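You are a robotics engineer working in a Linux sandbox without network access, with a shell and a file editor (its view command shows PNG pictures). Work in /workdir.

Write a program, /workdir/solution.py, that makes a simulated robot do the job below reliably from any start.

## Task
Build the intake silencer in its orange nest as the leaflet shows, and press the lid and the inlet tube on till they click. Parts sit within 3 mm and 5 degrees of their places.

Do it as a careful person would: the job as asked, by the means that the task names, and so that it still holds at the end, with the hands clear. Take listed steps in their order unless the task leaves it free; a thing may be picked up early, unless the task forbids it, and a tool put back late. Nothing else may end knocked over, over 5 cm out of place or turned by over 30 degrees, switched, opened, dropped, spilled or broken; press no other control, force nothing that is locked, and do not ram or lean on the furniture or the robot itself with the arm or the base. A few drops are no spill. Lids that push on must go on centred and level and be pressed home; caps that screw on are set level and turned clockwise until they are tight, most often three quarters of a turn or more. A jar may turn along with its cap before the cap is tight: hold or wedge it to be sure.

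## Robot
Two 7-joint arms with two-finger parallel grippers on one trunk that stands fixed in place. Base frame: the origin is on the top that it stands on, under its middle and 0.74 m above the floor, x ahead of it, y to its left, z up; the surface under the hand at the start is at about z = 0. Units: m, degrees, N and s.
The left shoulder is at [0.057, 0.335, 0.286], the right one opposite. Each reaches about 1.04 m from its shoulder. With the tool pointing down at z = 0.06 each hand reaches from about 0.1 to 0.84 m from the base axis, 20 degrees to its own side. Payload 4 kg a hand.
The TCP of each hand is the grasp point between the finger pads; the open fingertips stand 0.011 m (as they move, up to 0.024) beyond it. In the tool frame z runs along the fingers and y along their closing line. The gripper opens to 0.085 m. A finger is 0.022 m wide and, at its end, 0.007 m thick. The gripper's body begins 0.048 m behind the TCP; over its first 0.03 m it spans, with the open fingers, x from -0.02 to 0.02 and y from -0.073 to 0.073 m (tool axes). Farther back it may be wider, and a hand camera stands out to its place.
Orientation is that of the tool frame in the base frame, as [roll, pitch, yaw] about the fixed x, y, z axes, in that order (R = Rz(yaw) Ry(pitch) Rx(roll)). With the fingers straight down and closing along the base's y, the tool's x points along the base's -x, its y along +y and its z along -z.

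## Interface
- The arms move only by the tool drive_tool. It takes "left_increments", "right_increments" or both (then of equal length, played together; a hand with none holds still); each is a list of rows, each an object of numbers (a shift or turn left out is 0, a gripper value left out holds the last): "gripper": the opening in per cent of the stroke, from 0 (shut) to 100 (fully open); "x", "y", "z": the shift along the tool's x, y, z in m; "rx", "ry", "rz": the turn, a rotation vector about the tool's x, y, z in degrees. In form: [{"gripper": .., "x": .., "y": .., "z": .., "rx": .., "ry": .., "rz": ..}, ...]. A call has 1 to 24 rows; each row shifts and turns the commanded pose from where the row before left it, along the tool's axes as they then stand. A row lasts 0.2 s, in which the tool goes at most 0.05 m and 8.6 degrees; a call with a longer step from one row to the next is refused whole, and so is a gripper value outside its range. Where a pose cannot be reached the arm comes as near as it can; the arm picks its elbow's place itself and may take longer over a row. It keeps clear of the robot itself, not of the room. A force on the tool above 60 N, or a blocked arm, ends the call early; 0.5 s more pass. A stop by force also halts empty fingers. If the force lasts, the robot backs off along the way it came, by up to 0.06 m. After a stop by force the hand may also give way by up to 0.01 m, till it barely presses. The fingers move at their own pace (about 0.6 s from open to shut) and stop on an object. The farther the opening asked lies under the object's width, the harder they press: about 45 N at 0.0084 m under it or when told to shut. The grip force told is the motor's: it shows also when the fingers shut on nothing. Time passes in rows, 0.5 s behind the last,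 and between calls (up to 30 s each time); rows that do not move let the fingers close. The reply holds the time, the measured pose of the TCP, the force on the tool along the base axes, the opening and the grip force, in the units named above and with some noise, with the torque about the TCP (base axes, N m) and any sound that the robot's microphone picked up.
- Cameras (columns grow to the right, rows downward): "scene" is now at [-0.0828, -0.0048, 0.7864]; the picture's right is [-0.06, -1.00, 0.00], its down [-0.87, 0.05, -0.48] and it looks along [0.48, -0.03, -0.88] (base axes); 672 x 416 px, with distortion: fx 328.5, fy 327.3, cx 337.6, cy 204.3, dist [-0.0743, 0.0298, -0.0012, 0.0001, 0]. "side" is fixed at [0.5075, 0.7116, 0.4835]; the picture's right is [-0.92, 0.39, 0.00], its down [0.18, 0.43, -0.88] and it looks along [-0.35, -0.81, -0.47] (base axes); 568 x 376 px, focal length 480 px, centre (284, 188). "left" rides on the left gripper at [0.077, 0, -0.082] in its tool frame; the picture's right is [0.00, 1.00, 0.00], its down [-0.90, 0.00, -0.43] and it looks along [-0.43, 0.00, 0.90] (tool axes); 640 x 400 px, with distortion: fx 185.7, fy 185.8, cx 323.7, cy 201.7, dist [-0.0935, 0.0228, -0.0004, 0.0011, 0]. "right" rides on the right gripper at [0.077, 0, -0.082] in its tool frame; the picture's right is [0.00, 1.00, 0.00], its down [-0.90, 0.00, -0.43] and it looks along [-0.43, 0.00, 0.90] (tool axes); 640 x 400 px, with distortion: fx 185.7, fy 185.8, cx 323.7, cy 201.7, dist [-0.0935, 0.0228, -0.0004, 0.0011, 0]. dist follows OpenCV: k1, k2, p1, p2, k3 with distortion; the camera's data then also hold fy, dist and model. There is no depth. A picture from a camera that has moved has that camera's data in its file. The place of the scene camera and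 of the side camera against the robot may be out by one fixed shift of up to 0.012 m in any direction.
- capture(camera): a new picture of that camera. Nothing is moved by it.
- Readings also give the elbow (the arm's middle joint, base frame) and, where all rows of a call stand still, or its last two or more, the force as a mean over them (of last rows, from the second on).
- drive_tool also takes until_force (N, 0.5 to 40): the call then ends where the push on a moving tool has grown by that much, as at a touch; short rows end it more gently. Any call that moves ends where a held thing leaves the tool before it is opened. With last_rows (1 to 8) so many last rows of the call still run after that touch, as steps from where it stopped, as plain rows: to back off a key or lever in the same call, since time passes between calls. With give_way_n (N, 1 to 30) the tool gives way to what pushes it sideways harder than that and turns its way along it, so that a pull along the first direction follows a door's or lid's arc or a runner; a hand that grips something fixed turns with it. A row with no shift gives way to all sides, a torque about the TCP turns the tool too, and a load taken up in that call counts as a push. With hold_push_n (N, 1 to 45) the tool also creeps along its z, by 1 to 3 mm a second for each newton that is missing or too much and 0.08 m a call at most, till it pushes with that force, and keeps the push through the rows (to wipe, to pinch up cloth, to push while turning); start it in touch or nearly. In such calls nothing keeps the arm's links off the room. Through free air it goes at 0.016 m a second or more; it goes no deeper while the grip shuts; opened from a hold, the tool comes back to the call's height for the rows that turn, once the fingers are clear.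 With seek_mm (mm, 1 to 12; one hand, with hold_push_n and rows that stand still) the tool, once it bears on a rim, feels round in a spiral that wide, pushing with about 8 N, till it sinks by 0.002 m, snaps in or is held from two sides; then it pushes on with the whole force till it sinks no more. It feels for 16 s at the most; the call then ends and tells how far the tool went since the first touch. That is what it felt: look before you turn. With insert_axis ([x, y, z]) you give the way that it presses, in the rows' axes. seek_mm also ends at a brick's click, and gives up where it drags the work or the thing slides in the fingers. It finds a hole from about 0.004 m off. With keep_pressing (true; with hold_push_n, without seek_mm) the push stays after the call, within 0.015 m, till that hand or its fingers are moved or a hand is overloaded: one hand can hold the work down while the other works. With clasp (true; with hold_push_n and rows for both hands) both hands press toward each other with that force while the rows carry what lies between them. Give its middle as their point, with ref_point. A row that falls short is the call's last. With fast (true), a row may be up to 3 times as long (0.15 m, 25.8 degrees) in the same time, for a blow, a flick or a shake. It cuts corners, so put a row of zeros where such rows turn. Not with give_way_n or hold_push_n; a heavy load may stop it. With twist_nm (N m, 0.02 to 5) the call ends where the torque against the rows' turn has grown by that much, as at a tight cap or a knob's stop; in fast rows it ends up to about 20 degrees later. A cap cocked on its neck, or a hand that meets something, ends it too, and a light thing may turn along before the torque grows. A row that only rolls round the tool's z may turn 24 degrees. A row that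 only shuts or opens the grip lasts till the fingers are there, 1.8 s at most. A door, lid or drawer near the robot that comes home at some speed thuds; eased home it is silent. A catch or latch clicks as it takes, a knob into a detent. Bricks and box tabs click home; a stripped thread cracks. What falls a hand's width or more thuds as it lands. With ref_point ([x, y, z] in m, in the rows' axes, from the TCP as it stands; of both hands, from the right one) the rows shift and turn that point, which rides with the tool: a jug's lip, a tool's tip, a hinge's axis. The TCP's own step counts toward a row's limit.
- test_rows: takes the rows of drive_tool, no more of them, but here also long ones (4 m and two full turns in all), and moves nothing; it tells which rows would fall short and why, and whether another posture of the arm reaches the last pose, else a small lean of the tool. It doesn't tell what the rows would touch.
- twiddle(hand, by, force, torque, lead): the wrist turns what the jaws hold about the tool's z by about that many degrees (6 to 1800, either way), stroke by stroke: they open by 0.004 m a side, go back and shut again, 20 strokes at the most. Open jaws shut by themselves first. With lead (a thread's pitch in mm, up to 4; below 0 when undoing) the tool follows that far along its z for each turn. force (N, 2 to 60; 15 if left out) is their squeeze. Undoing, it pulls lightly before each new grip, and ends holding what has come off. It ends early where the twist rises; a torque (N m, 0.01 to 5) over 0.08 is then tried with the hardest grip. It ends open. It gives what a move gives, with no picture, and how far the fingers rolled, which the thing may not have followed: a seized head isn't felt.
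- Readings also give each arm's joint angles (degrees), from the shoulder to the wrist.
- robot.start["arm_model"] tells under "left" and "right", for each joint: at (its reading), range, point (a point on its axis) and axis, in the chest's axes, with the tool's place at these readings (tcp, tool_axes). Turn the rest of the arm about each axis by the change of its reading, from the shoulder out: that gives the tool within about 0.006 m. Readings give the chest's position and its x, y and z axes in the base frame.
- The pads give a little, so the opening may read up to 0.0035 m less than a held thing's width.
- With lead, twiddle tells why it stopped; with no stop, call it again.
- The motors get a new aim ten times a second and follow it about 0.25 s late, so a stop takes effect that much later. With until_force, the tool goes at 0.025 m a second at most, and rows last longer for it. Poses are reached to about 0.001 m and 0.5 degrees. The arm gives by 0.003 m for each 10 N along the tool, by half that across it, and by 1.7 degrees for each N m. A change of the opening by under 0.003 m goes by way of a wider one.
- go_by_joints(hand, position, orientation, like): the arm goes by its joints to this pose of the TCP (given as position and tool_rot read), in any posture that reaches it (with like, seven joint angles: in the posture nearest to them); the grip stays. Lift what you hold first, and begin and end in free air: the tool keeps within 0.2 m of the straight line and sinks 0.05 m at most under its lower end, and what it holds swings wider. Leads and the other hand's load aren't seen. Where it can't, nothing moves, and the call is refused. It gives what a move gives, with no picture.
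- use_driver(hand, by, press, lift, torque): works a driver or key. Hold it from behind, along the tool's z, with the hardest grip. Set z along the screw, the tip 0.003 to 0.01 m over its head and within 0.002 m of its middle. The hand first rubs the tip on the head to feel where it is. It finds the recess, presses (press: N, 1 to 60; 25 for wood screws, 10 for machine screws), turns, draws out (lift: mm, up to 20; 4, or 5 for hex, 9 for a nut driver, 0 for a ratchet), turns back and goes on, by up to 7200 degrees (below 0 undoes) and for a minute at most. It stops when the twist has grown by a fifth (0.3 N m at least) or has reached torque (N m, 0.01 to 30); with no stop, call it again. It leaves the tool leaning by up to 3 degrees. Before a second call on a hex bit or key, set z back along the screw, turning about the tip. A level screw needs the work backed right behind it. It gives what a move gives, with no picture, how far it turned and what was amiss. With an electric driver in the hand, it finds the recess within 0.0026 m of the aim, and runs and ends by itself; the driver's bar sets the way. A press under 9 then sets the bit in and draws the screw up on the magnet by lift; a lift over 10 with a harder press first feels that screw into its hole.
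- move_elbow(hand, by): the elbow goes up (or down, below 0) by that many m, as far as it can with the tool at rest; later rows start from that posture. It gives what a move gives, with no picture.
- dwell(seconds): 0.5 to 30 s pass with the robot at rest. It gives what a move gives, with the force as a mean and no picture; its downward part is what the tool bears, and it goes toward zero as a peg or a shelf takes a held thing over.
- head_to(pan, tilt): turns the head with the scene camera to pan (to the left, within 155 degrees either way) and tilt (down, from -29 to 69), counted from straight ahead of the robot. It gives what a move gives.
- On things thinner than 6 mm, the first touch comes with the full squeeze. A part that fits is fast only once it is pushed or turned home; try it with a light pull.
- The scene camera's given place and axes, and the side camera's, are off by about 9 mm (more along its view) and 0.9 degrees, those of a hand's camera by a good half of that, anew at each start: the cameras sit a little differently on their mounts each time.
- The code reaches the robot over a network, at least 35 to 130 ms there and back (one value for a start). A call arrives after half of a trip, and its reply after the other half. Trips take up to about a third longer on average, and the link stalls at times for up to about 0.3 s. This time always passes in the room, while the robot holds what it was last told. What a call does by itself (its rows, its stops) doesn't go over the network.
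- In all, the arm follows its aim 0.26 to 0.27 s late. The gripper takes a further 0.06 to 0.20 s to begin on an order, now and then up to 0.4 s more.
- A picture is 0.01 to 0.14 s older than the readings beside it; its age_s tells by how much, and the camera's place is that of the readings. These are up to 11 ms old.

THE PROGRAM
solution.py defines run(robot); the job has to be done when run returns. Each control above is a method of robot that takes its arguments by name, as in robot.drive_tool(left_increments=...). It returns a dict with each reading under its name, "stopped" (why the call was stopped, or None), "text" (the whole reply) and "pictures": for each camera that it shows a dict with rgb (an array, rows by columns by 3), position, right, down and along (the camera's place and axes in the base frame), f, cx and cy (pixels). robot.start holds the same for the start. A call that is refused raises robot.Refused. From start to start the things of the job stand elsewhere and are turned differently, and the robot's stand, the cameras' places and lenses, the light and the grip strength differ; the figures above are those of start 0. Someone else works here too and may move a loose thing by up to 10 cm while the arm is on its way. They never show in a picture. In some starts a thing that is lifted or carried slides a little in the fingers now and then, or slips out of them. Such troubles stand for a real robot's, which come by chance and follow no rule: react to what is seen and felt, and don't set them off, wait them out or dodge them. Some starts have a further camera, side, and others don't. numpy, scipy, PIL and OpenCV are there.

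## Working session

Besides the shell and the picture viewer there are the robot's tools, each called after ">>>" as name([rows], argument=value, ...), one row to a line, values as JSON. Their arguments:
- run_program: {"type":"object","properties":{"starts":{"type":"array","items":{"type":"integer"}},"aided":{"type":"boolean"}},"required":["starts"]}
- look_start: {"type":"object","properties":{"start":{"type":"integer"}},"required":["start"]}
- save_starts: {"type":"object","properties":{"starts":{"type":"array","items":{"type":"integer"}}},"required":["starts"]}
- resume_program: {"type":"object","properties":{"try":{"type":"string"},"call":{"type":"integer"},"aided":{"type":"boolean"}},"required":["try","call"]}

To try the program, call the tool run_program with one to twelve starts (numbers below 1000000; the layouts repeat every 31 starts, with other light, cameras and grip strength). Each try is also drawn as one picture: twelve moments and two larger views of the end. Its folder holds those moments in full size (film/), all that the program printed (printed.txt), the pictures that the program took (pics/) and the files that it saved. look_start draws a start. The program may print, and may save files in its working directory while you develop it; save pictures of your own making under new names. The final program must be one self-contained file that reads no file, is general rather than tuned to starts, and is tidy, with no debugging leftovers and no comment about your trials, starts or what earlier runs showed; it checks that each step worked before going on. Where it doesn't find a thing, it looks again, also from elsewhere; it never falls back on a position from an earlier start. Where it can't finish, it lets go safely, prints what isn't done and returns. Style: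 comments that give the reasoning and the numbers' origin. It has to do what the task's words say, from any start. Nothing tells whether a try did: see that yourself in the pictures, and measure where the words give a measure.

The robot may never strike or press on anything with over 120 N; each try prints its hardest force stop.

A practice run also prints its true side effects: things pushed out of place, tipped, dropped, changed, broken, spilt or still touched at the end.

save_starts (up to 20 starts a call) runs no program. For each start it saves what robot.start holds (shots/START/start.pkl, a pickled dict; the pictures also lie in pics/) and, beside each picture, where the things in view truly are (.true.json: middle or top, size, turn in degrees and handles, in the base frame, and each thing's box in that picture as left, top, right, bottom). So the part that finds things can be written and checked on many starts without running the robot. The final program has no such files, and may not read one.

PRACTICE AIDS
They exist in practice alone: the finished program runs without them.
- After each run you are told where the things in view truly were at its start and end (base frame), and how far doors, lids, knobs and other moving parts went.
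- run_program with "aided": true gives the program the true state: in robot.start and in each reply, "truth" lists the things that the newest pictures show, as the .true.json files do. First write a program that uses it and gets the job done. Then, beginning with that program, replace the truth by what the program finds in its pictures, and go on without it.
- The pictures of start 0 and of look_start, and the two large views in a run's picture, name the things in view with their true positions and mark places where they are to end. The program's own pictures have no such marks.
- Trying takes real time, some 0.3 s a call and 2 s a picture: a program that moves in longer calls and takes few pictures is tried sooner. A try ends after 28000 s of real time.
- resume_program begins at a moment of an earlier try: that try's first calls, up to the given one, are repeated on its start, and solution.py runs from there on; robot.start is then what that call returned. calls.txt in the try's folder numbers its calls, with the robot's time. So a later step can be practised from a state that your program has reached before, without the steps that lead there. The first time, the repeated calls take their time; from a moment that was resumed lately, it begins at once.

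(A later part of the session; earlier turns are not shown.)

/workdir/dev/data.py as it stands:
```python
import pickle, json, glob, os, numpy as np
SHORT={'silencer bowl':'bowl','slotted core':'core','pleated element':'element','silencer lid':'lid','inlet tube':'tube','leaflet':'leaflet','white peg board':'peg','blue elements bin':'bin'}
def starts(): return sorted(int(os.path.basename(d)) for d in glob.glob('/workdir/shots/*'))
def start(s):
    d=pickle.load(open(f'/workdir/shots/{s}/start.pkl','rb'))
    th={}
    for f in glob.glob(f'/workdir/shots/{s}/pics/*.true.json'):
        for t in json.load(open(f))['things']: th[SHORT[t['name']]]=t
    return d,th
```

```bash
cd /workdir; cat src/f_arm*
```

```text
# ------------------------------------------------------------------------------------ the arms

FULL_GAP = 0.085
PAD_HALF_WIDTH = 11 * MM
WRIST_TO_TCP = 0.31
HEADROOM = 16 * MM  # under a carried part: enough if it slides a centimetre, little if it falls
RISE, CROSS, DROP = 3, 20, 4  # poses in the three legs of a path

Route = namedtuple('Route', 'path hover joints goal')


def tip_reach(gap):
    """How far the fingertips stand beyond the TCP: they swing on 57 mm links, from 11 mm open to 24 shut."""
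    return np.sqrt(0.0571 ** 2 - (0.0376 - (FULL_GAP - gap) / 2) ** 2) - 0.032


def finger_points(gap):
    """Points on the faces of one finger (+y), from the tip to the knuckle, in tool axes."""
    stations = [(0, 11, 7), (12, 11, 9), (25, 11, 11), (37, 14, 19), (48, 20, 31)]  # back from the tip, half width, thickness
    return np.array([[side * half * MM, gap / 2 + layer * thick * MM, tip_reach(gap) - back * MM]
                     for back, half, thick in stations for layer in (0, 1) for side in (-1, 0, 1)])


def hand_shape(gaps, slack=0.0):
    """Spheres (middles in tool axes, radii) that fill the hand at each of these openings, less some slack."""
    half = np.concatenate([finger_points(gap) for gap in gaps] + [grid([-0.02, 0.02], [0.05, 0.073], [-0.05, -0.08])])
    body = np.array([[0, 0, -0.1, 0.04], [0, 0, -0.14, 0.045], [0, 0, -0.19, 0.048], [0, 0, -0.25, 0.048],
                     [0.083, 0, -0.095, 0.032], [0.06, 0, -0.13, 0.03], [0.06, 0, -0.18, 0.035]])  # wrist, camera, brackets
    return np.r_[half, half * [1, -1, 1], body[:, :3]], np.r_[np.zeros(2 * len(half)), body[:, 3]] - slack


class Arm:
    """One arm: its readings, a model that predicts its moves, and the calls that make them."""

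    def __init__(self, job, name):
        self.job, self.name = job, name
        start = job.robot.start
        model, chest = start['arm_model'][name], np.array(start['chest position'])
        self.zero, self.limits = np.radians(model['at']), np.radians(model['range'])
        self.points, self.directions = model['point'] + chest, unit(np.array(model['axis'], float))
        self.tcp, self.tcp_axes = model['tcp'] + chest, np.array(model['tool_axes']).T
        self.shoulder = self.points[1]
        self.column = Cylinder(self.points[0] * [1, 1, 0], np.r_[self.points[0, :2], self.shoulder[2] + 0.05], 0.055)
        self.camera = (start['pictures'][name]['position'] - self.position) @ self.axes
        self.mount = self.nest = None  # the camera's mounting error and the nest as this arm sees it
        self.rest = self.joints  # where it waits while the other arm works
        self.aim = self.position, self.axes  # the commanded pose, from which the next rows count

    # Readings.

    def read(self, what):
        return np.array(self.job.reading[f'{self.name}_{what}'], float)

    @property
    def position(self):
        return self.read('position')

    @property
    def axes(self):
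        return Rotation.from_euler('xyz', self.read('tool_rot'), degrees=True).as_matrix()

    @property
    def pose(self):
        x, y, z = self.axes.T
        return np.r_[self.position, np.arctan2(-y[0], y[1]), np.arctan2(x[2], -z[2])]

    @property
    def joints(self):
        return np.radians(self.read('joint angles'))

    @property
    def gap(self):
        return float(np.clip(self.read('finger_gap'), 0, FULL_GAP))

    @property
    def give(self):
        """How far a load pushes the tool off its commanded place: 0.3 mm a newton along it, half that across."""
        force = self.read('force')
        return self.axes @ ([0.15 * MM, 0.15 * MM, 0.3 * MM] * (force @ self.axes)) * (norm(force) > 4)  # less is noise

    # The model.

    def forward(self, joints):
        """TCP, tool axes, and a point and the direction of each joint's axis, for rows of joint angles."""
        turn, shift = np.tile(np.eye(3), (len(joints), 1, 1)), np.zeros((len(joints), 3))
        points, directions = [], []
        for point, direction, angle in zip(self.points, self.directions, (joints - self.zero).T):
            points.append(turn @ point + shift)
            directions.append(turn @ direction)
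            turn = turn @ Rotation.from_rotvec(angle[:, None] * direction).as_matrix()
            shift = points[-1] - turn @ point
        return turn @ self.tcp + shift, turn @ self.tcp_axes, np.stack(points, 1), np.stack(directions, 1)

    def follow(self, joints, poses):
        """Goes to nearby poses with the least joint motion, as the controller does."""
        wanted = tool_axes(poses)
        for _ in range(2):
            tcp, axes, points, directions = self.forward(joints)
            error = np.c_[poses[:, :3] - tcp, 0.5 * np.cross(axes, wanted, axis=1).sum(2)]
            slopes = np.concatenate([np.cross(directions, tcp[:, None] - points), directions], 2)
            pull = np.linalg.solve(slopes.transpose(0, 2, 1) @ slopes + 1e-5 * np.eye(6), error[..., None])
            joints = joints + (slopes @ pull)[..., 0]
        return joints, points, norm(error[:, :3])

    def solids(self):
        """This arm, at rest, as an obstacle for the other."""
        tcp, _, points, _ = self.forward(self.rest[None])
        shoulder, elbow, wrist = points[0, [1, 3, 5]]
        return [self.column, Cylinder(shoulder, elbow, 0.05, margin=0.02), Cylinder(elbow, wrist, 0.05, margin=0.02),
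                Cylinder(wrist, tcp[0], 0.09, margin=0.025)]

    def room(self, poses, shape, solids):
        """Least distance between the solids and the hand at each pose."""
        middles, radii = shape
        points = poses[..., None, :3] + middles @ np.swapaxes(tool_axes(poses), -1, -2)
        return (clearance(solids, points) - radii).min(-1)

    def routes(self, goals, costs, shape, solids, drop=0.0, load=None, start=None, batches=8):
        """Yields paths that the model can play through to one of the goals, the cheapest first.

        A path rises straight up, crosses over, and comes straight down by at least drop. shape is
        that of the hand, load that of a held part, and start is a route to carry on from.
        """
        pose, joints = (start.path[-1], start.joints) if start else (self.pose, self.joints)
        large = self.job.bench.furniture() + self.job.other(self).solids() + [self.column]
        everything = [TABLE] + solids + large

        # The elbow's limits keep the wrist between 0.26 and 0.72 m from the shoulder.
        stretch = norm(goals[:, :3] - WRIST_TO_TCP * tool_axes(goals)[..., 2] - self.shoulder)
        index = np.flatnonzero((stretch > 0.26) & (stretch < 0.72))
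        costs = costs + 2 * ramp(stretch, 0.3, 0.26) + 2 * ramp(stretch, 0.68, 0.72)
        index = index[np.argsort(costs[index])][:600]
        index = index[self.room(goals[index], shape, everything) > 0.5 * MM]
        costs[index] += ramp(self.room(goals[index], shape, large), 0.04, 0)

        # A yaw can be reached turning either way; the last joint, which does most of that, ends at 175 degrees.
        index, laps, lift, bow = grid(index, [-1, 0, 1], [0, 0.025, 0.06, 0.12, 0.22], [0, 0.1, -0.1, 0.2, -0.2]).T
        index = index.astype(int)
        ends = goals[index]
        turn = wrap(ends[:, 3] - pose[3]) + 2 * np.pi * laps
        ends[:, 3] = pose[3] + turn
        here, there = (pose[:3] - self.shoulder), (ends[:, :3] - self.shoulder).T
        sense = np.sign(self.directions[6] @ self.tcp_axes[:, 2])  # the two arms count that joint opposite ways
        roll = sense * joints[6] - turn + wrap(np.arctan2(there[1], there[0]) - np.arctan2(here[1], here[0]))
        order = np.argsort(costs[index] + 0.15 * np.abs(turn) + 0.12 * roll ** 2 + 0.3 * np.abs(ends[:, 4] - pose[4])
                           + 2 * norm(ends[:, :3] - pose[:3]) + 3 * lift + 3 * np.abs(bow))
        order = order[np.abs(roll[order]) < 165 * DEG]

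        served = set()
        for batch in np.split(order, 20 * np.arange(1, batches + 1) ** 3)[:batches]:
            batch = batch[::max(1, len(batch) // 60) | 1]  # later batches range wider and sample thinner
            paths = lay_paths(pose, ends[batch], lift[batch], drop, bow[batch])
            fine = self.clear(paths, shape, load, everything) if len(batch) else []
            if np.any(fine):
                for path, goal, end, good in zip(paths[fine], index[batch][fine], *self.play(joints, paths[fine], large)):
                    if good and goal not in served:
                        served.add(goal)
                        yield Route(path, path[-1, 2] + drop, end, goal)

    def clear(self, paths, shape, load, solids):
        """Whether the hand stays free: by 12 mm while crossing, and no worse than at the start while rising."""
        room = self.room(paths, shape, solids)
        fine = (room[:, :RISE].min(1) > np.minimum(room[:, 0], 0) - MM) & (room[:, RISE + CROSS:].min(1) > 0)
        fine &= room[:, RISE:RISE + CROSS].min(1) > 12 * MM
        if load:
            fine &= self.room(paths[:, RISE:RISE + CROSS], load, solids).min(1) > HEADROOM - MM
        return fine

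    def play(self, start, paths, solids):
        """The joints at the end of each path, and whether the arm gets there freely and with margin."""
        joints, good = np.tile(start, (len(paths), 1)), np.ones(len(paths), bool)
        low = np.minimum(self.limits[:, 0] + 5 * DEG, start - 0.5 * DEG)
        high = np.maximum(self.limits[:, 1] - 5 * DEG, start + 0.5 * DEG)
        shares, least = np.linspace(0, 1, 5)[:, None, None], None
        for poses in paths.transpose(1, 0, 2):
            before = joints
            joints, points, error = self.follow(joints, poses)
            shoulder, elbow, wrist = points[:, 1], points[:, 3], points[:, 5]
            links = np.r_[elbow + 0.5 * shares * (shoulder - elbow), elbow + shares * (wrist - elbow)]
            room = clearance(solids, links).min(0) - 0.05  # the links are 0.1 m thick
            least = np.minimum(room - 5 * MM, 0) if least is None else least
            good &= (room > least) & (error < 0.02) & ((joints > low) & (joints < high)).all(1)
            good &= np.abs(joints - before).max(1) < 25 * DEG  # more means a singular posture is near
        return joints, good

    # Moves.

    def rows(self, frames):
        """The rows that lead from the commanded pose through frames, each a position and tool axes."""
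        rows = []
        for (position, axes), (target, turned) in zip([self.aim] + frames, frames):
            step = np.r_[(target - position) @ axes, Rotation.from_matrix(axes.T @ turned).as_rotvec(degrees=True)]
            rows.append(dict(zip(('x', 'y', 'z', 'rx', 'ry', 'rz'), step.tolist())))
        return rows

    def play_rows(self, rows, **options):
        """Says whether the rows ended at a touch that was asked for. Any other stop is an upset."""
        stop = self.job.call('drive_tool', **{f'{self.name}_increments': rows}, **options)
        if stop and (not options or 'left the tool' in stop):
            self.aim = self.position, self.axes
            raise Upset(stop.split(';')[0])
        return bool(stop)

    def drive(self, frames, gap=None, **options):
        """Goes through frames and keeps track of the commanded pose; says whether a touch ended that."""
        grip = {} if gap is None else {'gripper': 100 * min(gap / FULL_GAP, 1.0)}
        for first in range(0, len(frames), 24):
            touched = self.play_rows([row | grip for row in self.rows(frames[first:first + 24])], **options)
            position, axes = frames[first:first + 24][-1]
            if touched:  # guarded moves are vertical, and the aim stays on their line
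                self.aim = np.r_[position[:2], self.position[2]], axes
                return True
            # Each move lands about half a millimetre off at random, so one reading is only part of the truth.
            miss, turn = self.position - self.give - position, Rotation.from_matrix(axes.T @ self.axes).as_rotvec()
            trust = 0.4 if norm(miss) < 2.5 * MM else 1.0
            self.aim = position + trust * miss, axes @ Rotation.from_rotvec(trust * turn).as_matrix()
        return False

    def allowed(self, *routes):
        """Asks the controller, which knows the robot's own body better than the model does."""
        keys = [RISE - 1, *range(RISE + 1, RISE + CROSS, 2), -1]  # twelve rows a route
        rows = self.rows([frame(pose) for route in routes for pose in route.path[keys]])
        return 'fall short' not in self.job.robot.test_rows(**{f'{self.name}_increments': rows})['text']

    def travel(self, route, gap=None, step=0.04):
        """Follows a route as far as its hover height, easing in and out so that the arm's lag cuts no corner."""
        path, poses = route.path.copy(), []
        path[RISE + CROSS:, 2] = np.maximum(path[RISE + CROSS:, 2], route.hover)
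        for leg in (path[:RISE], path[RISE - 1:RISE + CROSS], path[RISE + CROSS - 1:]):
            change = np.diff(leg, axis=0)
            effort = np.r_[0, np.cumsum(np.maximum(norm(change[:, :3]) / step, norm(change[:, 3:]) / (7.5 * DEG)))]
            if effort[-1] > 0.02:
                count = int(effort[-1]) + 3
                pace = np.minimum(np.minimum(np.arange(count), np.arange(count)[::-1]) + 0.6, 1.6) / 1.6
                along = np.cumsum(pace) / pace.sum() * effort[-1]
                poses += list(np.stack([np.interp(along, effort, column) for column in leg.T], 1))
        self.drive([frame(pose) for pose in poses + [path[-1]] * 2], gap)
        if norm(self.position - path[-1, :3]) > 0.012 or angle_between(self.axes[:, 2], frame(path[-1])[1][:, 2]) > 4 * DEG:
            raise Upset(f'the {self.name} arm fell short')

    def plumb(self, height, step, over=None, **options):
        """Moves straight up or down to a height in rows of at most step, exactly over a pose if one is given."""
        position, axes = self.aim if over is None else frame(over)
        heights = np.linspace(self.aim[0][2], height, int(abs(height - self.aim[0][2]) / step) + 2)
        return self.drive([(np.r_[position[:2], z], axes) for z in [*heights, height]], **options)

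    def unwind(self):
        """The last resort: up until a swing by the joints cannot dip to the leaflet, then back to the posture of rest."""
        self.plumb(LEAFLET_TOP + 0.1, 0.03, until_force=10)
        tcp, axes, _, _ = self.forward(self.rest[None])
        self.job.call('go_by_joints', hand=self.name, position=[*tcp[0, :2].tolist(), LEAFLET_TOP + 0.1],
                      orientation=Rotation.from_matrix(axes[0]).as_euler('xyz', degrees=True).tolist(),
                      like=np.degrees(self.rest).tolist())
        self.aim = self.position, self.axes

    def seek(self, force):
        """Feels round for the way in, straight down, and then pushes with this force."""
        self.play_rows([{'x': 0.0}] * 4, hold_push_n=force, seek_mm=3, insert_axis=(-UP @ self.axes).tolist())
        self.aim = self.position - self.give, self.axes

    def open_to(self, gap):
        self.play_rows([{'gripper': 100 * min(gap / FULL_GAP, 1.0)}])

    def picture(self):
        """A picture of this hand's camera, with the fingers marked as not usable."""
        view = View(self.job.robot.capture(camera=self.name)['pictures'][self.name])
        view = view if self.mount is None else view.remounted(self.mount)
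        finger = np.r_[finger_points(self.gap), grid([-0.02, 0.02], [0.0, 0.073], [-0.07])]
        for piece, side in itertools.product((finger[:18], finger[12:30], finger[24:]), (1, -1)):
            pixels = view.project(self.position + (piece * [1, side, 1]) @ self.axes.T)
            cv2.fillConvexPoly(view.usable, cv2.convexHull(np.round(pixels).astype(np.int32)), 0)
        view.usable = cv2.erode(view.usable, np.ones((15, 15) if self.mount is None else (5, 5)))
        return view


def frame(pose):
    return pose[:3], tool_axes(pose)


def lay_paths(start, goals, lift, drop, bow):
    """Paths from one pose to many: up by lift, over (bowed sideways by bow), and down by drop or more."""
    first, last = np.tile(start, (len(goals), 1)), goals.copy()
    first[:, 2] += lift
    last[:, 2] = np.where(lift > 0.03, np.maximum(last[:, 2] + drop, first[:, 2]), last[:, 2] + drop)
    cross = np.linspace(first, last, CROSS + 1, axis=1)[:, 1:]
    along = np.linspace(0, 1, CROSS + 1)[1:, None]
    cross[..., :3] += 4 * along * (1 - along) * (bow[:, None] * unit(np.cross(UP, (last - first)[:, :3])))[:, None]
    return np.concatenate([np.linspace(np.tile(start, (len(goals), 1)), first, RISE, axis=1), cross,
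                           np.linspace(last, goals, DROP + 1, axis=1)[:, 1:]], 1)
```

```bash
cd /workdir; sed -n 1,290p src/g_job*
```

```text
# ------------------------------------------------------------------------------------- gripping

YAWS = DEG * np.arange(0, 360, 15)
SPARES = 20 * MM, 7 * MM, 4 * MM  # how much wider than a part the fingers come down, as far as there is room
RELEASE = 6 * MM  # the fingers open by this much to let go; more would touch the bowl's wall round the core
SURE = 0.55  # a measured part is believed when more than half of its edges and colours agree

Plan = namedtuple('Plan', 'route width spare direct cost')
Load = namedtuple('Load', 'part grip width')  # grip is the part's state in tool axes


def poses_holding(point, local, yaw, lean):
    """Tool poses with these yaws and leans that bring a point given in tool axes to a point of the bench."""
    poses = np.c_[np.zeros((len(yaw), 3)), yaw, lean]
    poses[:, :3] = point - (tool_axes(poses) @ np.asarray(local)[..., None])[..., 0]
    return poses


def grasps(part, state, floor, by_ends):
    """Tool poses that grip a part across its axis, or a lying one by its ends, and what each costs."""
    course = np.arctan2(state.axis[1], state.axis[0])
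    width, over, heights = part.width, part.over, part.grips
    leans = DEG * np.array([0, 10, -10, 20, -20, 30, -30, 45, -45, 55, 65])
    if by_ends:
        width, over, heights = part.height, 6 * MM, np.array([part.height / 2])
        choices = course + DEG * np.array([90, -90]), DEG * np.array([0, 20, -20, 40]), [0]
    elif abs(state.axis[2]) > 0.995:
        choices = YAWS, leans, [0]
    else:  # the fingers close square to the tilt; down in the bowl there may be room for a shallow grip only
        choices = [course, course + np.pi], leans, [0, 3 * MM]
    yaw, lean, shy, rank = grid(*choices, np.arange(len(heights))).T
    points = state.foot + heights[rank.astype(int), None] * state.axis + shy[:, None] * UP
    poses = poses_holding(points, [0, 0, tip_reach(width) - over], yaw, lean)
    corner = poses[:, 2] - tip_reach(width) * np.cos(lean) - PAD_HALF_WIDTH * np.abs(np.sin(lean))
    poses[:, 2] += np.maximum(floor + 2 * MM - corner, 0)  # the pads' lowest corner stays 2 mm off the surface
    return poses, 3 * np.abs(lean) + 0.4 * rank + 3 * (shy > 0), width


def in_hand(part, state, position, axes, by_ends):
    """A part's state in tool axes once the pads have centred and squared it."""
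    middle, axis = (part.middle(state) - position) @ axes * [1, 0, 1], state.axis @ axes
    axis = unit(axis * ([0, 1, 0] if by_ends else [1, 0, 1]))
    return State(middle - axis * part.height / 2, axis)


def upright_lean(grip):
    """The lean of the tool at which the held part stands upright."""
    return np.arctan2(grip.axis[0], -grip.axis[2]) if abs(grip.axis[1]) < 0.5 else np.pi


def load_shape(part, grip):
    """Points round a held part; a thin one is widened so that nothing slips between two poses of a path."""
    height, share_out, angle = grid([0, part.height], [0.5, 1], YAWS[::2]).T
    points = (share_out * max(part.radius, 0.014))[:, None] * heading(angle) + height[:, None] * UP
    return grip.foot + points @ axes_along(grip.axis).T, np.zeros(len(points))


# -------------------------------------------------------------------------------------- the job

class Job:
    def __init__(self, robot):
        self.robot, self.reading = robot, robot.start
        self.arms = [Arm(self, name) for name in HANDS]
        self.arm = self.bench = self.load = None  # the arm at work, what is known of the bench, what is held
        self.head_offset = np.zeros(3)
        self.last_seen = {}
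        self.clicked = False  # whether the part that is being fitted has been heard to click

    def call(self, tool, **arguments):
        try:
            self.reading = getattr(self.robot, tool)(**arguments)
        except self.robot.Refused as refusal:
            raise Upset(str(refusal)) from refusal
        sounds = ' '.join(line for line in self.reading['text'].splitlines() if line.startswith('heard'))
        self.clicked |= 'snap' in sounds or 'click' in sounds
        return self.reading['stopped']

    def other(self, arm):
        return self.arms[arm is self.arms[0]]

    def build(self):
        self.find_bench()
        for self.arm in self.arms:
            self.persist(self.park)
        self.survey(next(self.head_views()))
        first = min(self.arms, key=lambda arm: norm(arm.shoulder - self.last_seen.get(BOWL, self.bench.nest.origin)))
        for arm in (self.other(first), first):  # both now, while the ring is still empty
            self.persist(self.calibrate, arm)
        for part in PARTS[1:]:  # nothing is carried before it is known what is in the way
            if part not in self.bench.states:
                self.persist(self.locate, part)
        rounds = dict.fromkeys(PARTS, 0)
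        while len(self.bench.seated) < len(PARTS):
            part = PARTS[len(self.bench.seated)]
            rounds[part] += 1
            if rounds[part] > 12:  # turning a part over takes three rounds, and each mishap one more
                raise Stuck(f'the {part.name} would not go in')
            try:
                self.advance(part)
            except Upset as upset:
                self.recover(upset)

    def persist(self, step, *arguments):
        for _ in range(3):
            try:
                return step(*arguments)
            except Upset as upset:
                self.recover(upset)
        raise Stuck(f'the {self.arm.name} arm could not {step.__name__}')

    def advance(self, part):
        """One round of the work on a part."""
        blocker = self.bench.blocker(part)
        if blocker:
            self.transfer(blocker, may_seat=False)
        elif part.snaps and self.clicked or self.transfer(part):
            if part.snaps and not self.clicked:
                self.push_home(part)
            self.confirm(part)

    # Moving about.

    def go(self, goals, costs, gap, drop=0.0):
        """Takes the cheapest route that model and controller both accept; gives the goal that it leads to."""
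        arm = self.arm
        routes = arm.routes(goals, costs, hand_shape([arm.gap, gap]), self.bench.things(), drop)
        route = next(filter(arm.allowed, itertools.islice(routes, 12)), None)
        if route is None:
            raise Upset(f'no way for the {arm.name} arm')
        arm.travel(route, gap)
        return route.path[-1]

    def park(self):
        """High over the leaflet and out to the arm's own side, where it hides little from the head."""
        arm = self.arm
        goals = grid([0.3, 0.36, 0.42], np.sign(arm.shoulder[1]) * np.array([0.2, 0.26, 0.32, 0.38]), [0.34],
                     DEG * np.array([150, 180, 210]), [0])
        try:
            self.go(goals, 15 * (0.38 - np.abs(goals[:, 1])) + 3 * np.abs(goals[:, 0] - 0.36), FULL_GAP)
        except Upset as upset:
            print('trouble:', upset)
            arm.unwind()
        arm.rest = arm.joints

    def make_way(self):
        if self.arm and norm(self.arm.joints - self.arm.rest) > 2 * DEG:
            self.park()

    def use(self, arm):
        if arm is not self.arm:
            self.make_way()
        self.arm = arm
        self.bench.nest = arm.nest or self.bench.nest

    def look(self, point, earlier=(), distance=0.15, turned=False, square_to=np.zeros(3)):
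        """A hand picture of a point from a new direction; on request with the hand turned, or square to an axis.

        The camera looks 25 degrees off the tool's axis, toward the fingers; the point is kept near the
        middle of the picture, where the calibration is best. The open fingers stay above any loose part.
        """
        arm = self.arm
        yaw, lean, ahead, aside, extra = grid(YAWS, DEG * np.array([-15, 0, 15, 30, 45]), DEG * np.array([5, 22]),
                                              DEG * np.array([-20, 0, 20]), [0, 0.015, 0.04, 0.1]).T
        ray = unit(np.c_[-np.tan(ahead), np.tan(aside), np.ones(len(yaw))])
        goals = poses_holding(point, arm.camera + (distance + extra)[:, None] * ray, yaw, lean)
        cameras = goals[:, :3] + tool_axes(goals) @ arm.camera
        slant = angle_between(cameras - point, UP)
        good = (slant < 45 * DEG) & (goals[:, 0] > BACK) & (goals[:, 2] > 0.075) & self.bench.open_to(cameras, point)
        costs = 20 * extra + np.abs(lean) + 2 * np.abs(slant - 25 * DEG) + np.abs(aside) + 1.5 * np.abs(ahead - 22 * DEG)
        costs += 10 * np.abs(unit(cameras - point) @ square_to)
        stack = [part.solid(self.bench.home(part)) for part in self.bench.seated]
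        if stack and norm((point - self.bench.nest.origin)[:2]) > RING_BORE:
            costs += 3 * ~in_sight(cameras, np.tile(point, (len(cameras), 1)), stack)
        for view in earlier:
            good &= angle_between(cameras - point, view.position - point) > 25 * DEG
        if turned:
            turn = np.min([np.abs(wrap(yaw - np.arctan2(-view.axes[0, 0], view.axes[1, 0]))) for view in earlier], 0)
            costs += 3 * ramp(turn, 80 * DEG, 0)
        self.go(goals[good], costs[good], FULL_GAP)
        return arm.picture()

    def look_twice(self, point, distance=0.15):
        first = self.look(point, [], distance)
        return [first, self.look(point, [first], distance)]

    # Finding things.

    def head_views(self):
        """The head's picture as it stands, and then, as long as more are asked for, with the head turned."""
        for pan, tilt in ((None, None), (30, 62), (-30, 62), (0, 45), (0, 60)):
            self.make_way()
            if pan is not None:
                self.call('head_to', pan=pan, tilt=tilt)
            view = View(self.robot.capture(camera='scene')['pictures']['scene'])
            view.position = view.position + self.head_offset
            yield view

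    def find_bench(self):
        for view in itertools.chain([View(self.robot.start['pictures']['scene'])], self.head_views()):
            nest, _ = match_flat(view, (0.42, 0), 0.45, PLATE_TOP, nest_pattern, YAWS)
            nest, score = match_flat(view, nest.origin, 0.02, PLATE_TOP, nest_pattern, nest.yaw + DEG * np.arange(-12, 13, 3))
            if score > 0.4:
                leaflet, score = find_leaflet(view, nest)
                if score > 0.35:
                    self.bench = Bench(nest, leaflet, find_mat(view, nest))
                    return
        raise Stuck('the nest and the leaflet were not found')

    def survey(self, view):
        """Notes the peg board, and the parts of unknown place that the head shows clearly; gives all its guesses."""
        bench = self.bench
        if not bench.board:
            bench.find_board([view], bench.nest.origin, 0.45)
        guesses = bench.glimpse(view)
        for part, find in apart(guesses).items():
            if find.score > 0.7 and part not in bench.states and self.may_hold(find.state.foot):
                self.note(part, find.state)
        return guesses

    def note(self, part, state):
        self.bench.states[part], self.last_seen[part] = state, part.middle(state)

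    def calibrate(self, arm):
        """Four or more views of the nest, far and near, with the hand turned a quarter round each time."""
        self.use(arm)
        bench, views = self.bench, []
        for distance in (0.24, 0.15, 0.22, 0.14, 0.2, 0.16):
            views.append(self.look(bench.nest.origin + PLATE_TOP * UP, views[-2:], distance, turned=bool(views)))
            if len(views) >= 4:
                mount, nest, fit = calibrate(views, bench.nest)
                if fit > 0.75:
                    break
        if fit < 0.6:
            raise Upset(f'the {arm.name} camera does not agree with itself about the nest')
        if self.other(arm).mount is None:  # whatever the head saw is off by about as much as the nest was
            self.head_offset = nest.origin - bench.nest.origin
            bench.move(self.head_offset)
            self.last_seen = {part: point + self.head_offset for part, point in self.last_seen.items()}
        arm.mount, arm.nest, bench.nest = mount, nest, nest
        self.study([view.remounted(mount) for view in views[::-1]], nest.origin)

    def study(self, views, point, wanted=None):
        """Measures and notes whatever these views show round a point; gives the wanted part's state."""
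        self.bench.find_board(views, point, 0.13)
        finds = self.bench.identify(views, point, 0.13, wanted)
        states = {part: find.state for part, find in finds.items() if find.score > SURE}
        for part, state in states.items():
            self.note(part, state)
        return states.get(wanted)

    def inspect(self, part, point):
        """Looks at a point from two sides; gives the part's state if it is thereabouts."""
        state = self.study(self.look_twice(point), point, part)
        if state and norm(part.middle(state) - point) > 0.04:  # too near the picture's edge for a good measure
            state = self.study(self.look_twice(part.middle(state)), part.middle(state), part)
        return self.sort_ends(state) if state and part is CORE and state.axis[2] < 0.7 else state

    def sort_ends(self, state):
        """Tells the top of a fallen core from its foot. It would go in either way up, so this must not be guessed."""
        views = []
        while len(views) < 3 and abs(sum(chamfer_vote(view, state) for view in views)) < 0.5:
            views.append(self.look(CORE.middle(state), views[-1:], 0.14, square_to=state.axis))
        if sum(chamfer_vote(view, state) for view in views) < 0:
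            state = CORE.flipped(state)
        self.note(CORE, self.bench.measure(CORE, views, state).state)
        return self.bench.states[CORE]

    def leads(self, part):
        """Places to look for a part: where it was, where the head sees its like, and at last all round the nest."""
        bench = self.bench
        if part in self.last_seen:
            yield self.last_seen[part]
        for view in self.head_views():
            known = [other.middle(state) for other, state in bench.states.items() if other is not part]
            points = [part.middle(find.state) for find in self.survey(view) if find.part is part]
            yield from [point for point in points
                        if self.may_hold(point) and all(norm(point - other) > 0.025 for other in known)][:3]
        yield from (spot.origin + 0.025 * UP for spot, _, _ in bench.slabs())
        sweep = np.r_[0.16 * heading(YAWS[::4]), 0.32 * heading(YAWS[::2])]
        yield from filter(self.may_hold, bench.nest.origin + sweep + 0.02 * UP)

    def may_hold(self, point):
        """Whether a point is on the open bench. The arms' columns have white and black spots that look like parts."""
        return (self.bench.on_mat(point) > 0 and point[0] > BACK and clearance(self.bench.furniture(), point) > -0.01
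                and clearance([arm.column for arm in self.arms], point) > 0.02)

    def locate(self, part):
        """Finds a part and measures it with the camera of the arm that is to take it."""
        visits = []
        for point in self.leads(part):
```

```bash
cd /workdir; sed -n 291,600p src/g_job*
```

```text
            if sum(norm(point - old) < 0.03 for old in visits) > 1:  # a second look may succeed; a third will not
                continue
            visits.append(point)
            guess = self.bench.states.get(part) or self.bench.resting(part, point, UP)
            for arm in self.ranked_arms(part, guess):
                try:
                    self.use(arm)
                    state = self.inspect(part, point)
                except Upset as upset:
                    self.recover(upset)
                    continue
                if state:
                    return state
                break
            self.bench.states.pop(part, None)
        raise Stuck(f'the {part.name} was not found')

    # Planning.

    def puts(self, part, grip, direct):
        """Tool poses that put a held part into the nest, or else down on the mat, upright if that can be."""
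        lean, bench = upright_lean(grip), self.bench
        upright = abs(lean) < 50 * DEG  # the hand cannot lean farther over the table
        if direct:
            yaw = YAWS if upright else YAWS[:0]
            return poses_holding(bench.home(part).foot, grip.foot, yaw, np.full(len(yaw), lean)), np.zeros(len(yaw))
        height = part.height / 2
        if not upright:  # the part goes on its side, for another grasp
            lean, height = (lean - np.sign(lean) * 90 * DEG) * (abs(grip.axis[1]) < 0.5), part.radius
        spots = bench.free_spots(part, self.last_seen.get(part, bench.nest.origin))[:24:3]
        rank, yaw = grid(np.arange(len(spots)), YAWS).T
        middles = spots[rank.astype(int)] + height * UP
        poses = poses_holding(middles, part.middle(grip), yaw, np.full(len(yaw), lean))
        if upright:
            return poses, 0.15 * rank
        # That next grasp leans 45 degrees over the part's top end, so the hand needs room and reach on that side.
        hand = middles + np.linspace(0.12, WRIST_TO_TCP, 3)[:, None, None] * unit(tool_axes(poses) @ grip.axis + UP)
        room = clearance(bench.furniture() + [arm.column for arm in self.arms], hand).min(0)
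        stretch = np.min([np.abs(norm(hand[-1] - arm.shoulder) - 0.48) for arm in self.arms], 0)
        return poses, 0.15 * rank + 6 * ramp(room, 0.11, 0.06) + 6 * ramp(stretch, 0.1, 0.2)

    def carries(self, arm, load, direct, start=None):
        """Routes for a held part. The real grip may be 1.5 mm off the planned one, and is granted that."""
        bench, (part, grip, width) = self.bench, load
        top = max([RING_TOP] + [other.seat + other.height for other in bench.seated])
        return arm.routes(*self.puts(part, grip, direct), hand_shape([width, width + RELEASE], 0.0 if start else 1.5 * MM),
                          bench.things(skip=part), HEADROOM + (top - part.seat if direct else 4 * MM),
                          load_shape(part, grip), start, batches=4 if start else 8)

    def plan(self, arm, part, state, may_seat=True):
        """A grasp from which the part can be put in; failing that, one that brings it to a better place."""
        bench = self.bench
        things = bench.things(skip=part)
        lying = abs(state.axis[2]) < 0.2
        ways = [(True, False)] * may_seat + [(False, False)] + [(False, True)] * int(lying)
        for (direct, by_ends), spare in itertools.product(ways, SPARES):
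            poses, costs, width = grasps(part, state, bench.floor(part.middle(state)), by_ends)
            grips = [in_hand(part, state, *frame(pose), by_ends) for pose in poses]
            verdicts = {}  # many grasps give the same grip, and so the same prospects at the other end
            for i, grip in enumerate(grips):
                key = tuple(np.round(np.r_[grip.foot, 0.03 * grip.axis], 4))
                if key not in verdicts:
                    puts, lean = self.puts(part, grip, direct)[0][:len(YAWS)], abs(upright_lean(grip))
                    room = arm.room(puts, hand_shape([width, width + RELEASE]), [TABLE] + things).max(initial=0)
                    cost = 3 * min(lean, 2.0) + 3 * (lean > 50 * DEG) + 0.6 * ramp(room, 2 * MM, 0.5 * MM)
                    verdicts[key] = cost if room > 0.5 * MM else np.inf
                costs[i] += verdicts[key]
            good = np.flatnonzero(np.isfinite(costs))
            drop = max(0.035, (2 * part.radius if lying else part.height) + 5 * MM)
            picks = arm.routes(poses[good], costs[good], hand_shape([width, width + spare]),
                               things + [part.solid(state, -3 * MM)], drop)
            for pick in itertools.islice(picks, 10):
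                for carry in itertools.islice(self.carries(arm, Load(part, grips[good[pick.goal]], width), direct, pick), 2):
                    if arm is not self.arm or arm.allowed(pick, carry):
                        return Plan(pick, width, spare, direct, costs[good[pick.goal]] + 4 * (not direct))
        return None

    def ranked_arms(self, part, state):
        """The arm at work stays at work unless the other has a clearly better grasp."""
        costs = {}
        for arm in (self.arm, self.other(self.arm)):
            plan = self.plan(arm, part, state)
            costs[arm] = (plan.cost if plan else 99) + 0.7 * (arm is not self.arm)
            if costs[arm] < 0.7:
                return [arm, self.other(arm)]
        return sorted(costs, key=costs.get)

    # Handling.

    def transfer(self, part, may_seat=True):
        """Takes a part to the nest or to a better place; says whether it is now in the nest."""
        state = self.locate(part)
        plan = self.plan(self.arm, part, state, may_seat)
        if plan is None:
            self.use(self.other(self.arm))
            raise Upset(f'no grasp for the {part.name}')
        self.pick(part, state, plan)
        if plan.direct:
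            self.insert()
        else:
            self.set_down()
        return plan.direct

    def pick(self, part, state, plan):
        arm, grasp = self.arm, plan.route.path[-1]
        arm.travel(plan.route, plan.width + plan.spare)
        find = self.bench.measure(part, [arm.picture()], state)  # someone may have moved it meanwhile
        if find.score < 0.7 * SURE or norm(part.middle(find.state) - part.middle(state)) > 3 * MM:
            raise Upset(f'the {part.name} is no longer where it was')
        if arm.plumb(grasp[2], 4 * MM, grasp, until_force=6):
            raise Upset(f'a finger met something beside the {part.name}')
        arm.open_to(0)
        if abs(arm.gap - plan.width) > 4 * MM:  # the pads give by up to 3.5 mm
            arm.open_to(plan.width + plan.spare)
            raise Upset(f'the fingers did not close on the {part.name}')
        self.load = Load(part, in_hand(part, state, arm.position, arm.axes, plan.width != part.width), plan.width)
        self.bench.states.pop(part)

    def held_state(self):
        return State(self.arm.position + self.arm.axes @ self.load.grip.foot, self.arm.axes @ self.load.grip.axis)

    def holding(self):
        return self.load is not None and self.arm.gap > 0.7 * self.load.width  # the bowl may hang by its spigot

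    def carry(self, direct):
        """Brings the held part over its place; gives the tool pose that would put it there."""
        arm = self.arm
        route = next(filter(arm.allowed, itertools.islice(self.carries(arm, self.load, direct), 12)), None)
        if route is None:
            raise Upset(f'no way to carry the {self.load.part.name}')
        arm.travel(route, step=0.03)
        return route.path[-1]

    def check_grip(self):
        """Sees whether the upright part in the fingers has slid along its axis, and allows for that."""
        arm, (part, grip, _) = self.arm, self.load
        if not self.holding():
            raise Upset(f'the {part.name} has left the fingers')
        state, views = self.held_state(), [arm.picture()]
        covers, shifts = self.bench.covers(part, part.middle(state)), np.arange(-14, 9)[:, None] * MM * state.axis
        across = arm.axes[:, 1]  # one view cannot tell depth from height, but the pads hold the part sideways
        free = np.array([np.r_[3 * MM * state.axis, 0, 0, 0], np.r_[0.5 * MM * across, 0, 0, 0],
                         np.r_[0.3 * MM * np.cross(across, state.axis), 0, 0, 0], np.r_[0, 0, 0, 3 * DEG * across]])
        seen, fit = max((part.refine(views, State(state.foot + shift, state.axis), covers, free, (2, 1.5, 1.5))
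                         for shift in (0, shifts[part.rate(views, state, shifts, covers).argmax()])), key=lambda result: result[1])
        slide = (part.middle(seen) - part.middle(state)) @ state.axis
        if fit > 0.5 and abs(slide) > 2 * MM:  # less is within the error of this measure
            self.load = self.load._replace(grip=State(grip.foot + slide * grip.axis, grip.axis))

    def excess(self):
        """How far the held part is above its seat."""
        return self.held_state().foot[2] - self.load.part.seat

    def lower(self, depth, force, step=2 * MM, over=None):
        """Goes down until it meets this force; slowly, since the arm's lag adds 4 N for each 5 mm/s."""
        self.arm.plumb(self.arm.position[2] - depth, step, over, until_force=force)

    def insert(self):
        """Lowers the part by touch. It is let go only once it is in, for on a rim it would topple."""
        arm, part = self.arm, self.load.part
        goal = self.carry(direct=True)
        hover, self.clicked = arm.position[2], False
        for radius in (1.4 * MM, 2.6 * MM):  # the parts have about 1 mm of play
            self.check_grip()
            self.lower(self.excess() + 3 * MM, 4, over=goal)
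            if part.snaps:
                self.press_in()
            else:
                self.feel_round(goal, radius)
            if self.clicked or self.excess() < part.catch:
                return self.release()
            arm.plumb(hover, 5 * MM)
        raise Upset(f'the {part.name} stopped short of its seat')

    def feel_round(self, goal, radius):
        """Tries six places round the goal, lifting in between: dragged over a rim, the core would tip in the pads."""
        for nudge in radius * heading(YAWS[::4]):
            if self.excess() < self.load.part.catch:
                return
            self.arm.plumb(self.arm.position[2] + 3 * MM, 3 * MM)
            self.lower(self.excess() + 3 * MM, 4, over=goal + np.r_[nudge, 0, 0])

    def press_in(self):
        """Finds the catch and presses with 18 N; the pads hold some 25 N before they slip."""
        if not self.clicked:
            self.arm.seek(18)
        if not self.clicked and self.excess() < self.load.part.catch:
            self.lower(self.excess() + 8 * MM, 18, MM)

    def push_home(self, part):
        """Presses on the middle of a part with the shut fingertips, which can push harder than the pads hold."""
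        top = self.bench.home(part).foot + (part.height + part.catch + 2 * MM) * UP
        goal = self.go(poses_holding(top, [0, 0, tip_reach(0)], YAWS, 0 * YAWS), 0 * YAWS, 0, drop=0.02)
        hover = self.arm.position[2]
        self.lower(hover - goal[2] + part.catch + 4 * MM, 4, over=goal)
        if not self.clicked:
            self.lower(part.catch + 0.016, 36, MM)  # the arm gives 11 mm under that force
        self.arm.plumb(hover, 8 * MM)
        if not self.clicked:
            raise Upset(f'the {part.name} did not click')

    def set_down(self):
        goal = self.carry(direct=False)
        self.lower(self.arm.position[2] - goal[2] + 4 * MM, 3, over=goal)
        self.release()

    def release(self):
        """Takes the load off, opens a little and rises clear."""
        arm, (part, _, width) = self.arm, self.load
        if norm(arm.give) > 0:
            arm.drive([(arm.position, arm.aim[1])] * 2)
        self.note(part, self.held_state())
        self.load = None
        arm.open_to(width + RELEASE)
        arm.plumb(arm.position[2] + part.height + 0.01, 0.012)

    def confirm(self, part):
        """Counts a part as seated if two pictures show it well within the task's 3 mm and 5 degrees."""
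        bench, home = self.bench, self.bench.home(part)
        views = self.look_twice(home.foot + part.height * UP, 0.14)
        level = bench.measure(part, views, home)
        state = bench.measure(part, views, level.state, FREE).state
        if level.score < 0.8 * SURE:
            raise Upset(f'the {part.name} is not seen in the nest')
        off = part.middle(state) - part.middle(home)
        if norm(off[:2]) > 2.6 * MM or abs(off[2]) > 2.8 * MM or angle_between(state.axis, UP) > 4 * DEG:
            raise Upset(f'the {part.name} does not sit true')
        bench.states[part], self.clicked = home, False
        if part in (CORE, ELEMENT):  # the part before is still loose, and still to be seen
            before = bench.seated[-1]
            if bench.measure(before, views, bench.home(before)).score < 0.3:
                bench.states.pop(bench.seated.pop())
                raise Upset(f'the {before.name} has left the nest')
        bench.seated.append(part)
        print(f'the {part.name} is seated')

    def recover(self, upset):
        """Ends with empty fingers, clear of everything."""
        print('trouble:', upset)
        arm = self.arm
        for step in (self.release,) if self.clicked else (self.set_down, self.put_down_here):  # never lift the stack
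            try:
                if self.holding():
                    return step()
            except Upset as again:
                print('trouble:', again)
        if self.load:
            self.last_seen[self.load.part], self.load = np.r_[arm.position[:2], 0.015], None
        if arm.position[2] < 0.15:
            arm.plumb(arm.position[2] + 0.04, 0.015, until_force=20)

    def put_down_here(self):
        self.lower(self.held_state().foot[2] + self.load.part.height, 4)
        self.release()

    def withdraw(self):
        if self.load:
            self.recover(Upset(f'the {self.load.part.name} is still held'))
        self.persist(self.make_way)


def run(robot):
    job = Job(robot)
    for stage in (job.build, job.withdraw):
        try:
            stage()
        except Exception as reason:  # whatever ends the work, nothing stays in the fingers or under the hand
            print('stopped:', repr(reason))
    left = PARTS[len(job.bench.seated) if job.bench else 0:]
    print('not done: ' + ', '.join(part.name for part in left) if left else 'the silencer is built')
```

```bash
cd /workdir; sed -i "s/print('\\\\n' \* 2100 + '.')/print(' ' * 2100 + '.')/" dev/hooks.py; tail -2 dev/hooks.py; cat dev/drophooks.py dev/lib.py dev/t_odd.py dev/ed.py; grep -v '^$' runs/016_start33/printed.txt | grep -v '^   #' | cut -c1-230 | tail -45
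```

```text
    with open('cases.pkl', 'wb') as f: _pickle.dump((_cases, _pics), f)
    print(' ' * 2100 + '.')


# forced drops over the nest (test only)
_rng = [None]; _dropped = set(); _carry = Job.carry
def _c(s, direct):
    goal = _carry(s, direct); part = s.load.part
    if _rng[0] is None:
        _rng[0] = np.random.default_rng(int(s.robot.start['pictures']['scene']['rgb'].sum()))
        _dropped.update(_rng[0].permutation(len(PARTS))[:2].tolist())
    if direct and PARTS.index(part) not in _dropped:
        _dropped.add(PARTS.index(part)); r = _rng[0].uniform(2 * MM, 24 * MM); a = _rng[0].uniform(0, 7)
        s.arm.drive([(s.arm.aim[0] + r * heading(np.array(a)), s.arm.aim[1])] * 2)
        s.arm.open_to(s.load.width + 0.02); s.call('dwell', seconds=1.0); s.arm.plumb(s.arm.position[2] + 0.02, 0.01); s.arm.open_to(0)
        s.robot.capture(camera='scene'); t = _truth.get(part.name)
        print(_n(), 'DROPPED', part.name, 'off', _r(r), 'now', _r(t['centre'] - s.bench.nest.origin, n=0), 'tilt', t['tilt'])
        if len(_dropped) == 3: s.load = None; s.arm.unwind(); print(_n(), 'UNWOUND', _r(s.arm.position), _r(s.arm.joints - s.arm.rest, 1 / DEG, 0)); s.last_seen[part] = s.bench.nest.origin + 0.015 * UP
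        raise Upset('forced drop')
    return goal
Job.carry = _c
import sys,time,glob,pickle,os; sys.path.insert(0,'/workdir/dev')
from data import *
for _f in sorted(glob.glob('/workdir/src/[a-y]_*.py')): exec(compile(open(_f).read(),_f,'exec'))
def getpic(f): return list(pickle.load(open(f,'rb'))['pictures'].values())[0]
def mk(f,mount=None,rows=240):
    p=getpic(f); v=View(p); v.rgb=p['rgb']; v.usable[rows:]=0
    return v if mount is None else v.remounted(mount)
def tile(v,centre,pts=(),half=0.05,size=300,gamma=0.6,text=''):
    c=v.project(centre); h=max(8,v.focal[0]*half/max((centre-v.position)@v.axes[:,2],.02)); k=size/(2*h)
    M=np.array([[k,0,size/2-k*c[0]],[0,k,size/2-k*c[1]]])
    rgb=v.rgb/max(np.percentile(v.rgb,99),1); rgb=(255*np.clip(rgb,0,1)**gamma).astype(np.uint8)
    im=cv2.warpAffine(rgb,M,(size,size),flags=cv2.INTER_CUBIC)
    for P,col in pts:
        for u in v.project(P)@M[:,:2].T+M[:,2]:
            if abs(u).max()<2000: cv2.circle(im,(int(u[0]*16),int(u[1]*16)),12,col,-1,cv2.LINE_AA,4)
    cv2.putText(im,text,(3,14),0,.45,(255,255,0),1,cv2.LINE_AA)
    return im
def outl(part,v,st,covers=()):
    A=axes_along(st.axis); return st.foot+part.outline(v,st.foot,A,list(covers))[0]@A.T
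def save(ims,cols=6,out='/tmp/a.png'):
    ims=list(ims); cols=min(cols,len(ims)); ims+= [np.zeros_like(ims[0])]*(-len(ims)%cols)
    cv2.imwrite(out,np.vstack([np.hstack(ims[i:i+cols]) for i in range(0,len(ims),cols)])[...,::-1])
BYNAME={p.name:p for p in PARTS}
_vc={}
def cases(kind,runs='*'):
    for f in sorted(glob.glob(f'/workdir/dev/cases/{runs}.pkl')+glob.glob(f'/workdir/runs/{runs}/cases.pkl')):
        cs,pics=pickle.load(open(f,'rb'))
        for c in cs:
            c.setdefault('run',f.split('/')[-2])
            if c['kind']!=kind: continue
            vs=[]
            for d in c['views']:
                p=pics[d['index']]; v=View(p); v.rgb=p['rgb']; v.position=d['position']; v.axes=d['axes']
                v.usable=np.unpackbits(d['usable']).reshape(v.usable.shape).astype(np.float32); vs.append(v)
            b=Bench(Spot(*c['nest']),Spot(*c['leaflet']),c['mat']); b.board=c['board'] and Spot(*c['board'])
            b.seated=[BYNAME[n] for n in c['seated']]; b.states={BYNAME[n]:State(*s) for n,s in c['states'].items()}
            c['tag']=f"{c['run'].replace('_start',':')}#{c['n']}"
            yield c,b,vs
def matimg(v):
    pal=np.array([[0,110,0],[255,120,0],[255,230,0],[0,80,255],[255,255,255],[150,0,150]],np.float32)
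    w=copy.copy(v); w.rgb=np.clip(np.tensordot(v.materials,pal,(0,0)),0,255)*(0.3+0.7*v.usable[...,None]); return w
def seen(v,p,m=15):
    u=v.project(np.array(p)); return sample(cv2.erode(v.usable,np.ones((m,m)),borderValue=0),u[None])[0]>.99
exec(open('/workdir/dev/lib.py').read())
seenk={};half=int(sys.argv[1]);n=0;ims=[]
for c,b,vs in cases('close',sys.argv[2] if len(sys.argv)>2 else '*'):
    w=c.get('wanted'); t=c['truth'].get(w)
    if not t or norm((t['centre']-c['centre'])[:2])>0.12: continue
    odd=t['tilt']>5 or (w=='bowl' and t['centre'][2]>0.026)
    k=(c['run'],w,tuple(np.round(np.array(t['centre'])/.03)),norm((t['centre']-c['centre'])[:2])>0.04)
    seenk[k]=seenk.get(k,0)+1
    if odd and seenk[k]<=2:
        n+=1
        if n%2!=half: continue
        p=BYNAME[w]; t0=time.process_time(); f=b.identify(vs,c['centre'],.13,p).get(p)
        print(c['tag'],w,f"d{norm((t['centre']-c['centre'])[:2])/MM:.0f} true t{t['tilt']} z{t['centre'][2]}",f and f's{f.score:.2f} tilt {angle_between(f.state.axis,UP)/DEG:.0f} err {np.round((p.middle(f.state)-t["centre"])/MM,1)}',f'{time.process_time()-t0:.0f}s',flush=True)
def sub(f,a,b):
    f='/workdir/src/'+f; s=open(f).read(); assert s.count(a)==1,(f,a,s.count(a)); open(f,'w').write(s.replace(a,b))
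def span(f,a,b,new):
    f='/workdir/src/'+f; s=open(f).read(); assert s.count(a)==1,(f,a,s.count(a)); i=s.index(a); j=s.index(b,i) if b else len(s); open(f,'w').write(s[:i]+new+s[j:])
#166 grip element gap 41.7 slide 0.0 true [0.6, -0.8, 0.2] 178
#176 confirm flat element at [549.0, 29.0, 29.0] tilt 0 err [0.1, -0.8, -0.8] t180 off home [-0.7, -0.3, 0.0] s0.66
#176 confirm free element at [549.0, 29.0, 30.0] tilt 2 err [0.4, -0.8, 0.2] t180 off home [-0.5, -0.2, 1.0] s0.71
#176 confirm flat core at [550.0, 29.0, 32.0] tilt 0 err [-0.2, -1.1, 0.0] t0 off home [-0.1, -0.5, 0.0] s0.75
the element is seated
#183 identify lid [719.0, -8.0, 18.0] | lid at [718.0, -8.0, 18.0] tilt 0 err [0.4, -0.1, -0.8] t0 s0.82
#184 PICK left lid at [718.0, -8.0, 18.0] tilt 0 err [0.4, -0.1, -0.8] t0 yaw/lean [150.0, 10.0] direct 20.0
#186 hover s0.82 [0.1, -0.1, 0.0]
#196 DROPPED lid off 9.8 now [74.0, -51.0, 19.0] tilt 175
trouble: forced drop
#204 identify lid [556.0, 24.0, 15.0] | lid at [624.0, -22.0, 18.0] tilt 180 err [-0.2, -0.3, -0.8] t175 s0.60
#210 identify lid [624.0, -22.0, 18.0] | lid at [623.0, -22.0, 18.0] tilt 174 err [-0.7, -0.1, -0.9] t175 s0.63
#211 PICK left lid at [623.0, -22.0, 18.0] tilt 174 err [-0.7, -0.1, -0.9] t175 yaw/lean [30.0, -10.0] RELAY 20.0
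#213 hover s0.69 [0.3, 0.3, 0.0]
#228 identify lid [591.0, 183.0, 28.0] | lid at [594.0, 191.0, 28.0] tilt 90 err [1.7, 7.2, 0.0] t90 s0.55
#231 head tube at [330.0, 93.0, 23.0] tilt 0 err [-4.1, 1.4, 0.0] t0 s0.72; lid at [534.0, 33.0, 46.0] tilt 0 err [-58.1, -150.6, 18.2] t90 s0.46
#238 identify lid [606.0, 199.0, 18.0] | lid at [594.0, 191.0, 28.0] tilt 90 err [1.8, 7.0, 0.0] t90 s0.50
#244 identify lid [378.0, -231.0, 18.0] | 
#248 head tube at [330.0, 93.0, 23.0] tilt 0 err [-4.1, 1.4, 0.0] t0 s0.76; lid at [534.0, 33.0, 46.0] tilt 0 err [-58.1, -150.6, 18.2] t90 s0.47
#254 identify lid [378.0, -233.0, 18.0] | 
#258 head tube at [326.0, 99.0, 23.0] tilt 0 err [-8.1, 7.4, 0.0] t0 s0.75; lid at [530.0, 35.0, 46.0] tilt 0 err [-62.1, -148.6, 18.2] t90 s0.46
#265 identify lid [530.0, 35.0, 46.0] | lid at [552.0, 31.0, 46.0] tilt 0 err [-40.3, -153.0, 18.2] t90 s0.39
#269 head tube at [322.0, 93.0, 23.0] tilt 0 err [-12.1, 1.4, 0.0] t0 s0.74; lid at [526.0, 33.0, 28.0] tilt 0 err [-66.1, -150.6, 0.2] t90 s0.47
#271 head tube at [326.0, 95.0, 23.0] tilt 0 err [-8.1, 3.4, 0.0] t0 s0.77; lid at [530.0, 35.0, 46.0] tilt 0 err [-62.1, -148.6, 18.2] t90 s0.47
#278 identify lid [530.0, 35.0, 46.0] | lid at [558.0, 24.0, 46.0] tilt 58 err [-34.4, -160.4, 18.3] t90 s0.39
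#285 identify lid [387.0, -21.0, 25.0] | tube at [334.0, 91.0, 23.0] tilt 0 err [0.5, -0.6, 0.0] t0 s0.72
#292 identify lid [710.0, 29.0, 20.0] | 
#299 identify lid [630.0, 168.0, 20.0] | lid at [593.0, 192.0, 28.0] tilt 90 err [1.4, 7.7, 0.0] t90 s0.49
#306 identify lid [470.0, 168.0, 20.0] | lid at [595.0, 191.0, 28.0] tilt 90 err [3.1, 7.4, 0.0] t90 s0.54
#313 identify lid [390.0, 29.0, 20.0] | tube at [334.0, 91.0, 23.0] tilt 0 err [0.2, -1.0, 0.0] t0 s0.73
#320 identify lid [470.0, -109.0, 20.0] | lid at [404.0, -44.0, 40.0] tilt 90 err [-187.9, -227.8, 12.0] t90 s0.16
#329 identify lid [630.0, -109.0, 20.0] | 
#338 identify lid [870.0, 29.0, 20.0] | 
#345 identify lid [827.0, 189.0, 20.0] | 
#352 identify lid [710.0, 307.0, 20.0] | 
#359 identify lid [550.0, 349.0, 20.0] | 
#366 identify lid [390.0, 307.0, 20.0] | 
#375 identify lid [273.0, 189.0, 20.0] | tube at [334.0, 91.0, 23.0] tilt 0 err [-0.3, -0.9, 0.0] t0 s0.73
#382 identify lid [230.0, 29.0, 20.0] | tube at [335.0, 92.0, 23.0] tilt 0 err [1.1, -0.5, 0.0] t0 s0.70
#389 identify lid [273.0, -131.0, 20.0] | lid at [342.0, -42.0, 40.0] tilt 90 err [-249.7, -226.0, 12.0] t90 s0.31
#396 identify lid [827.0, -131.0, 20.0] | 
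stopped: Stuck('the lid was not found')
not done: lid, tube
END calls 398 pictures 101 cpu 356 sim [799.7]
.
```

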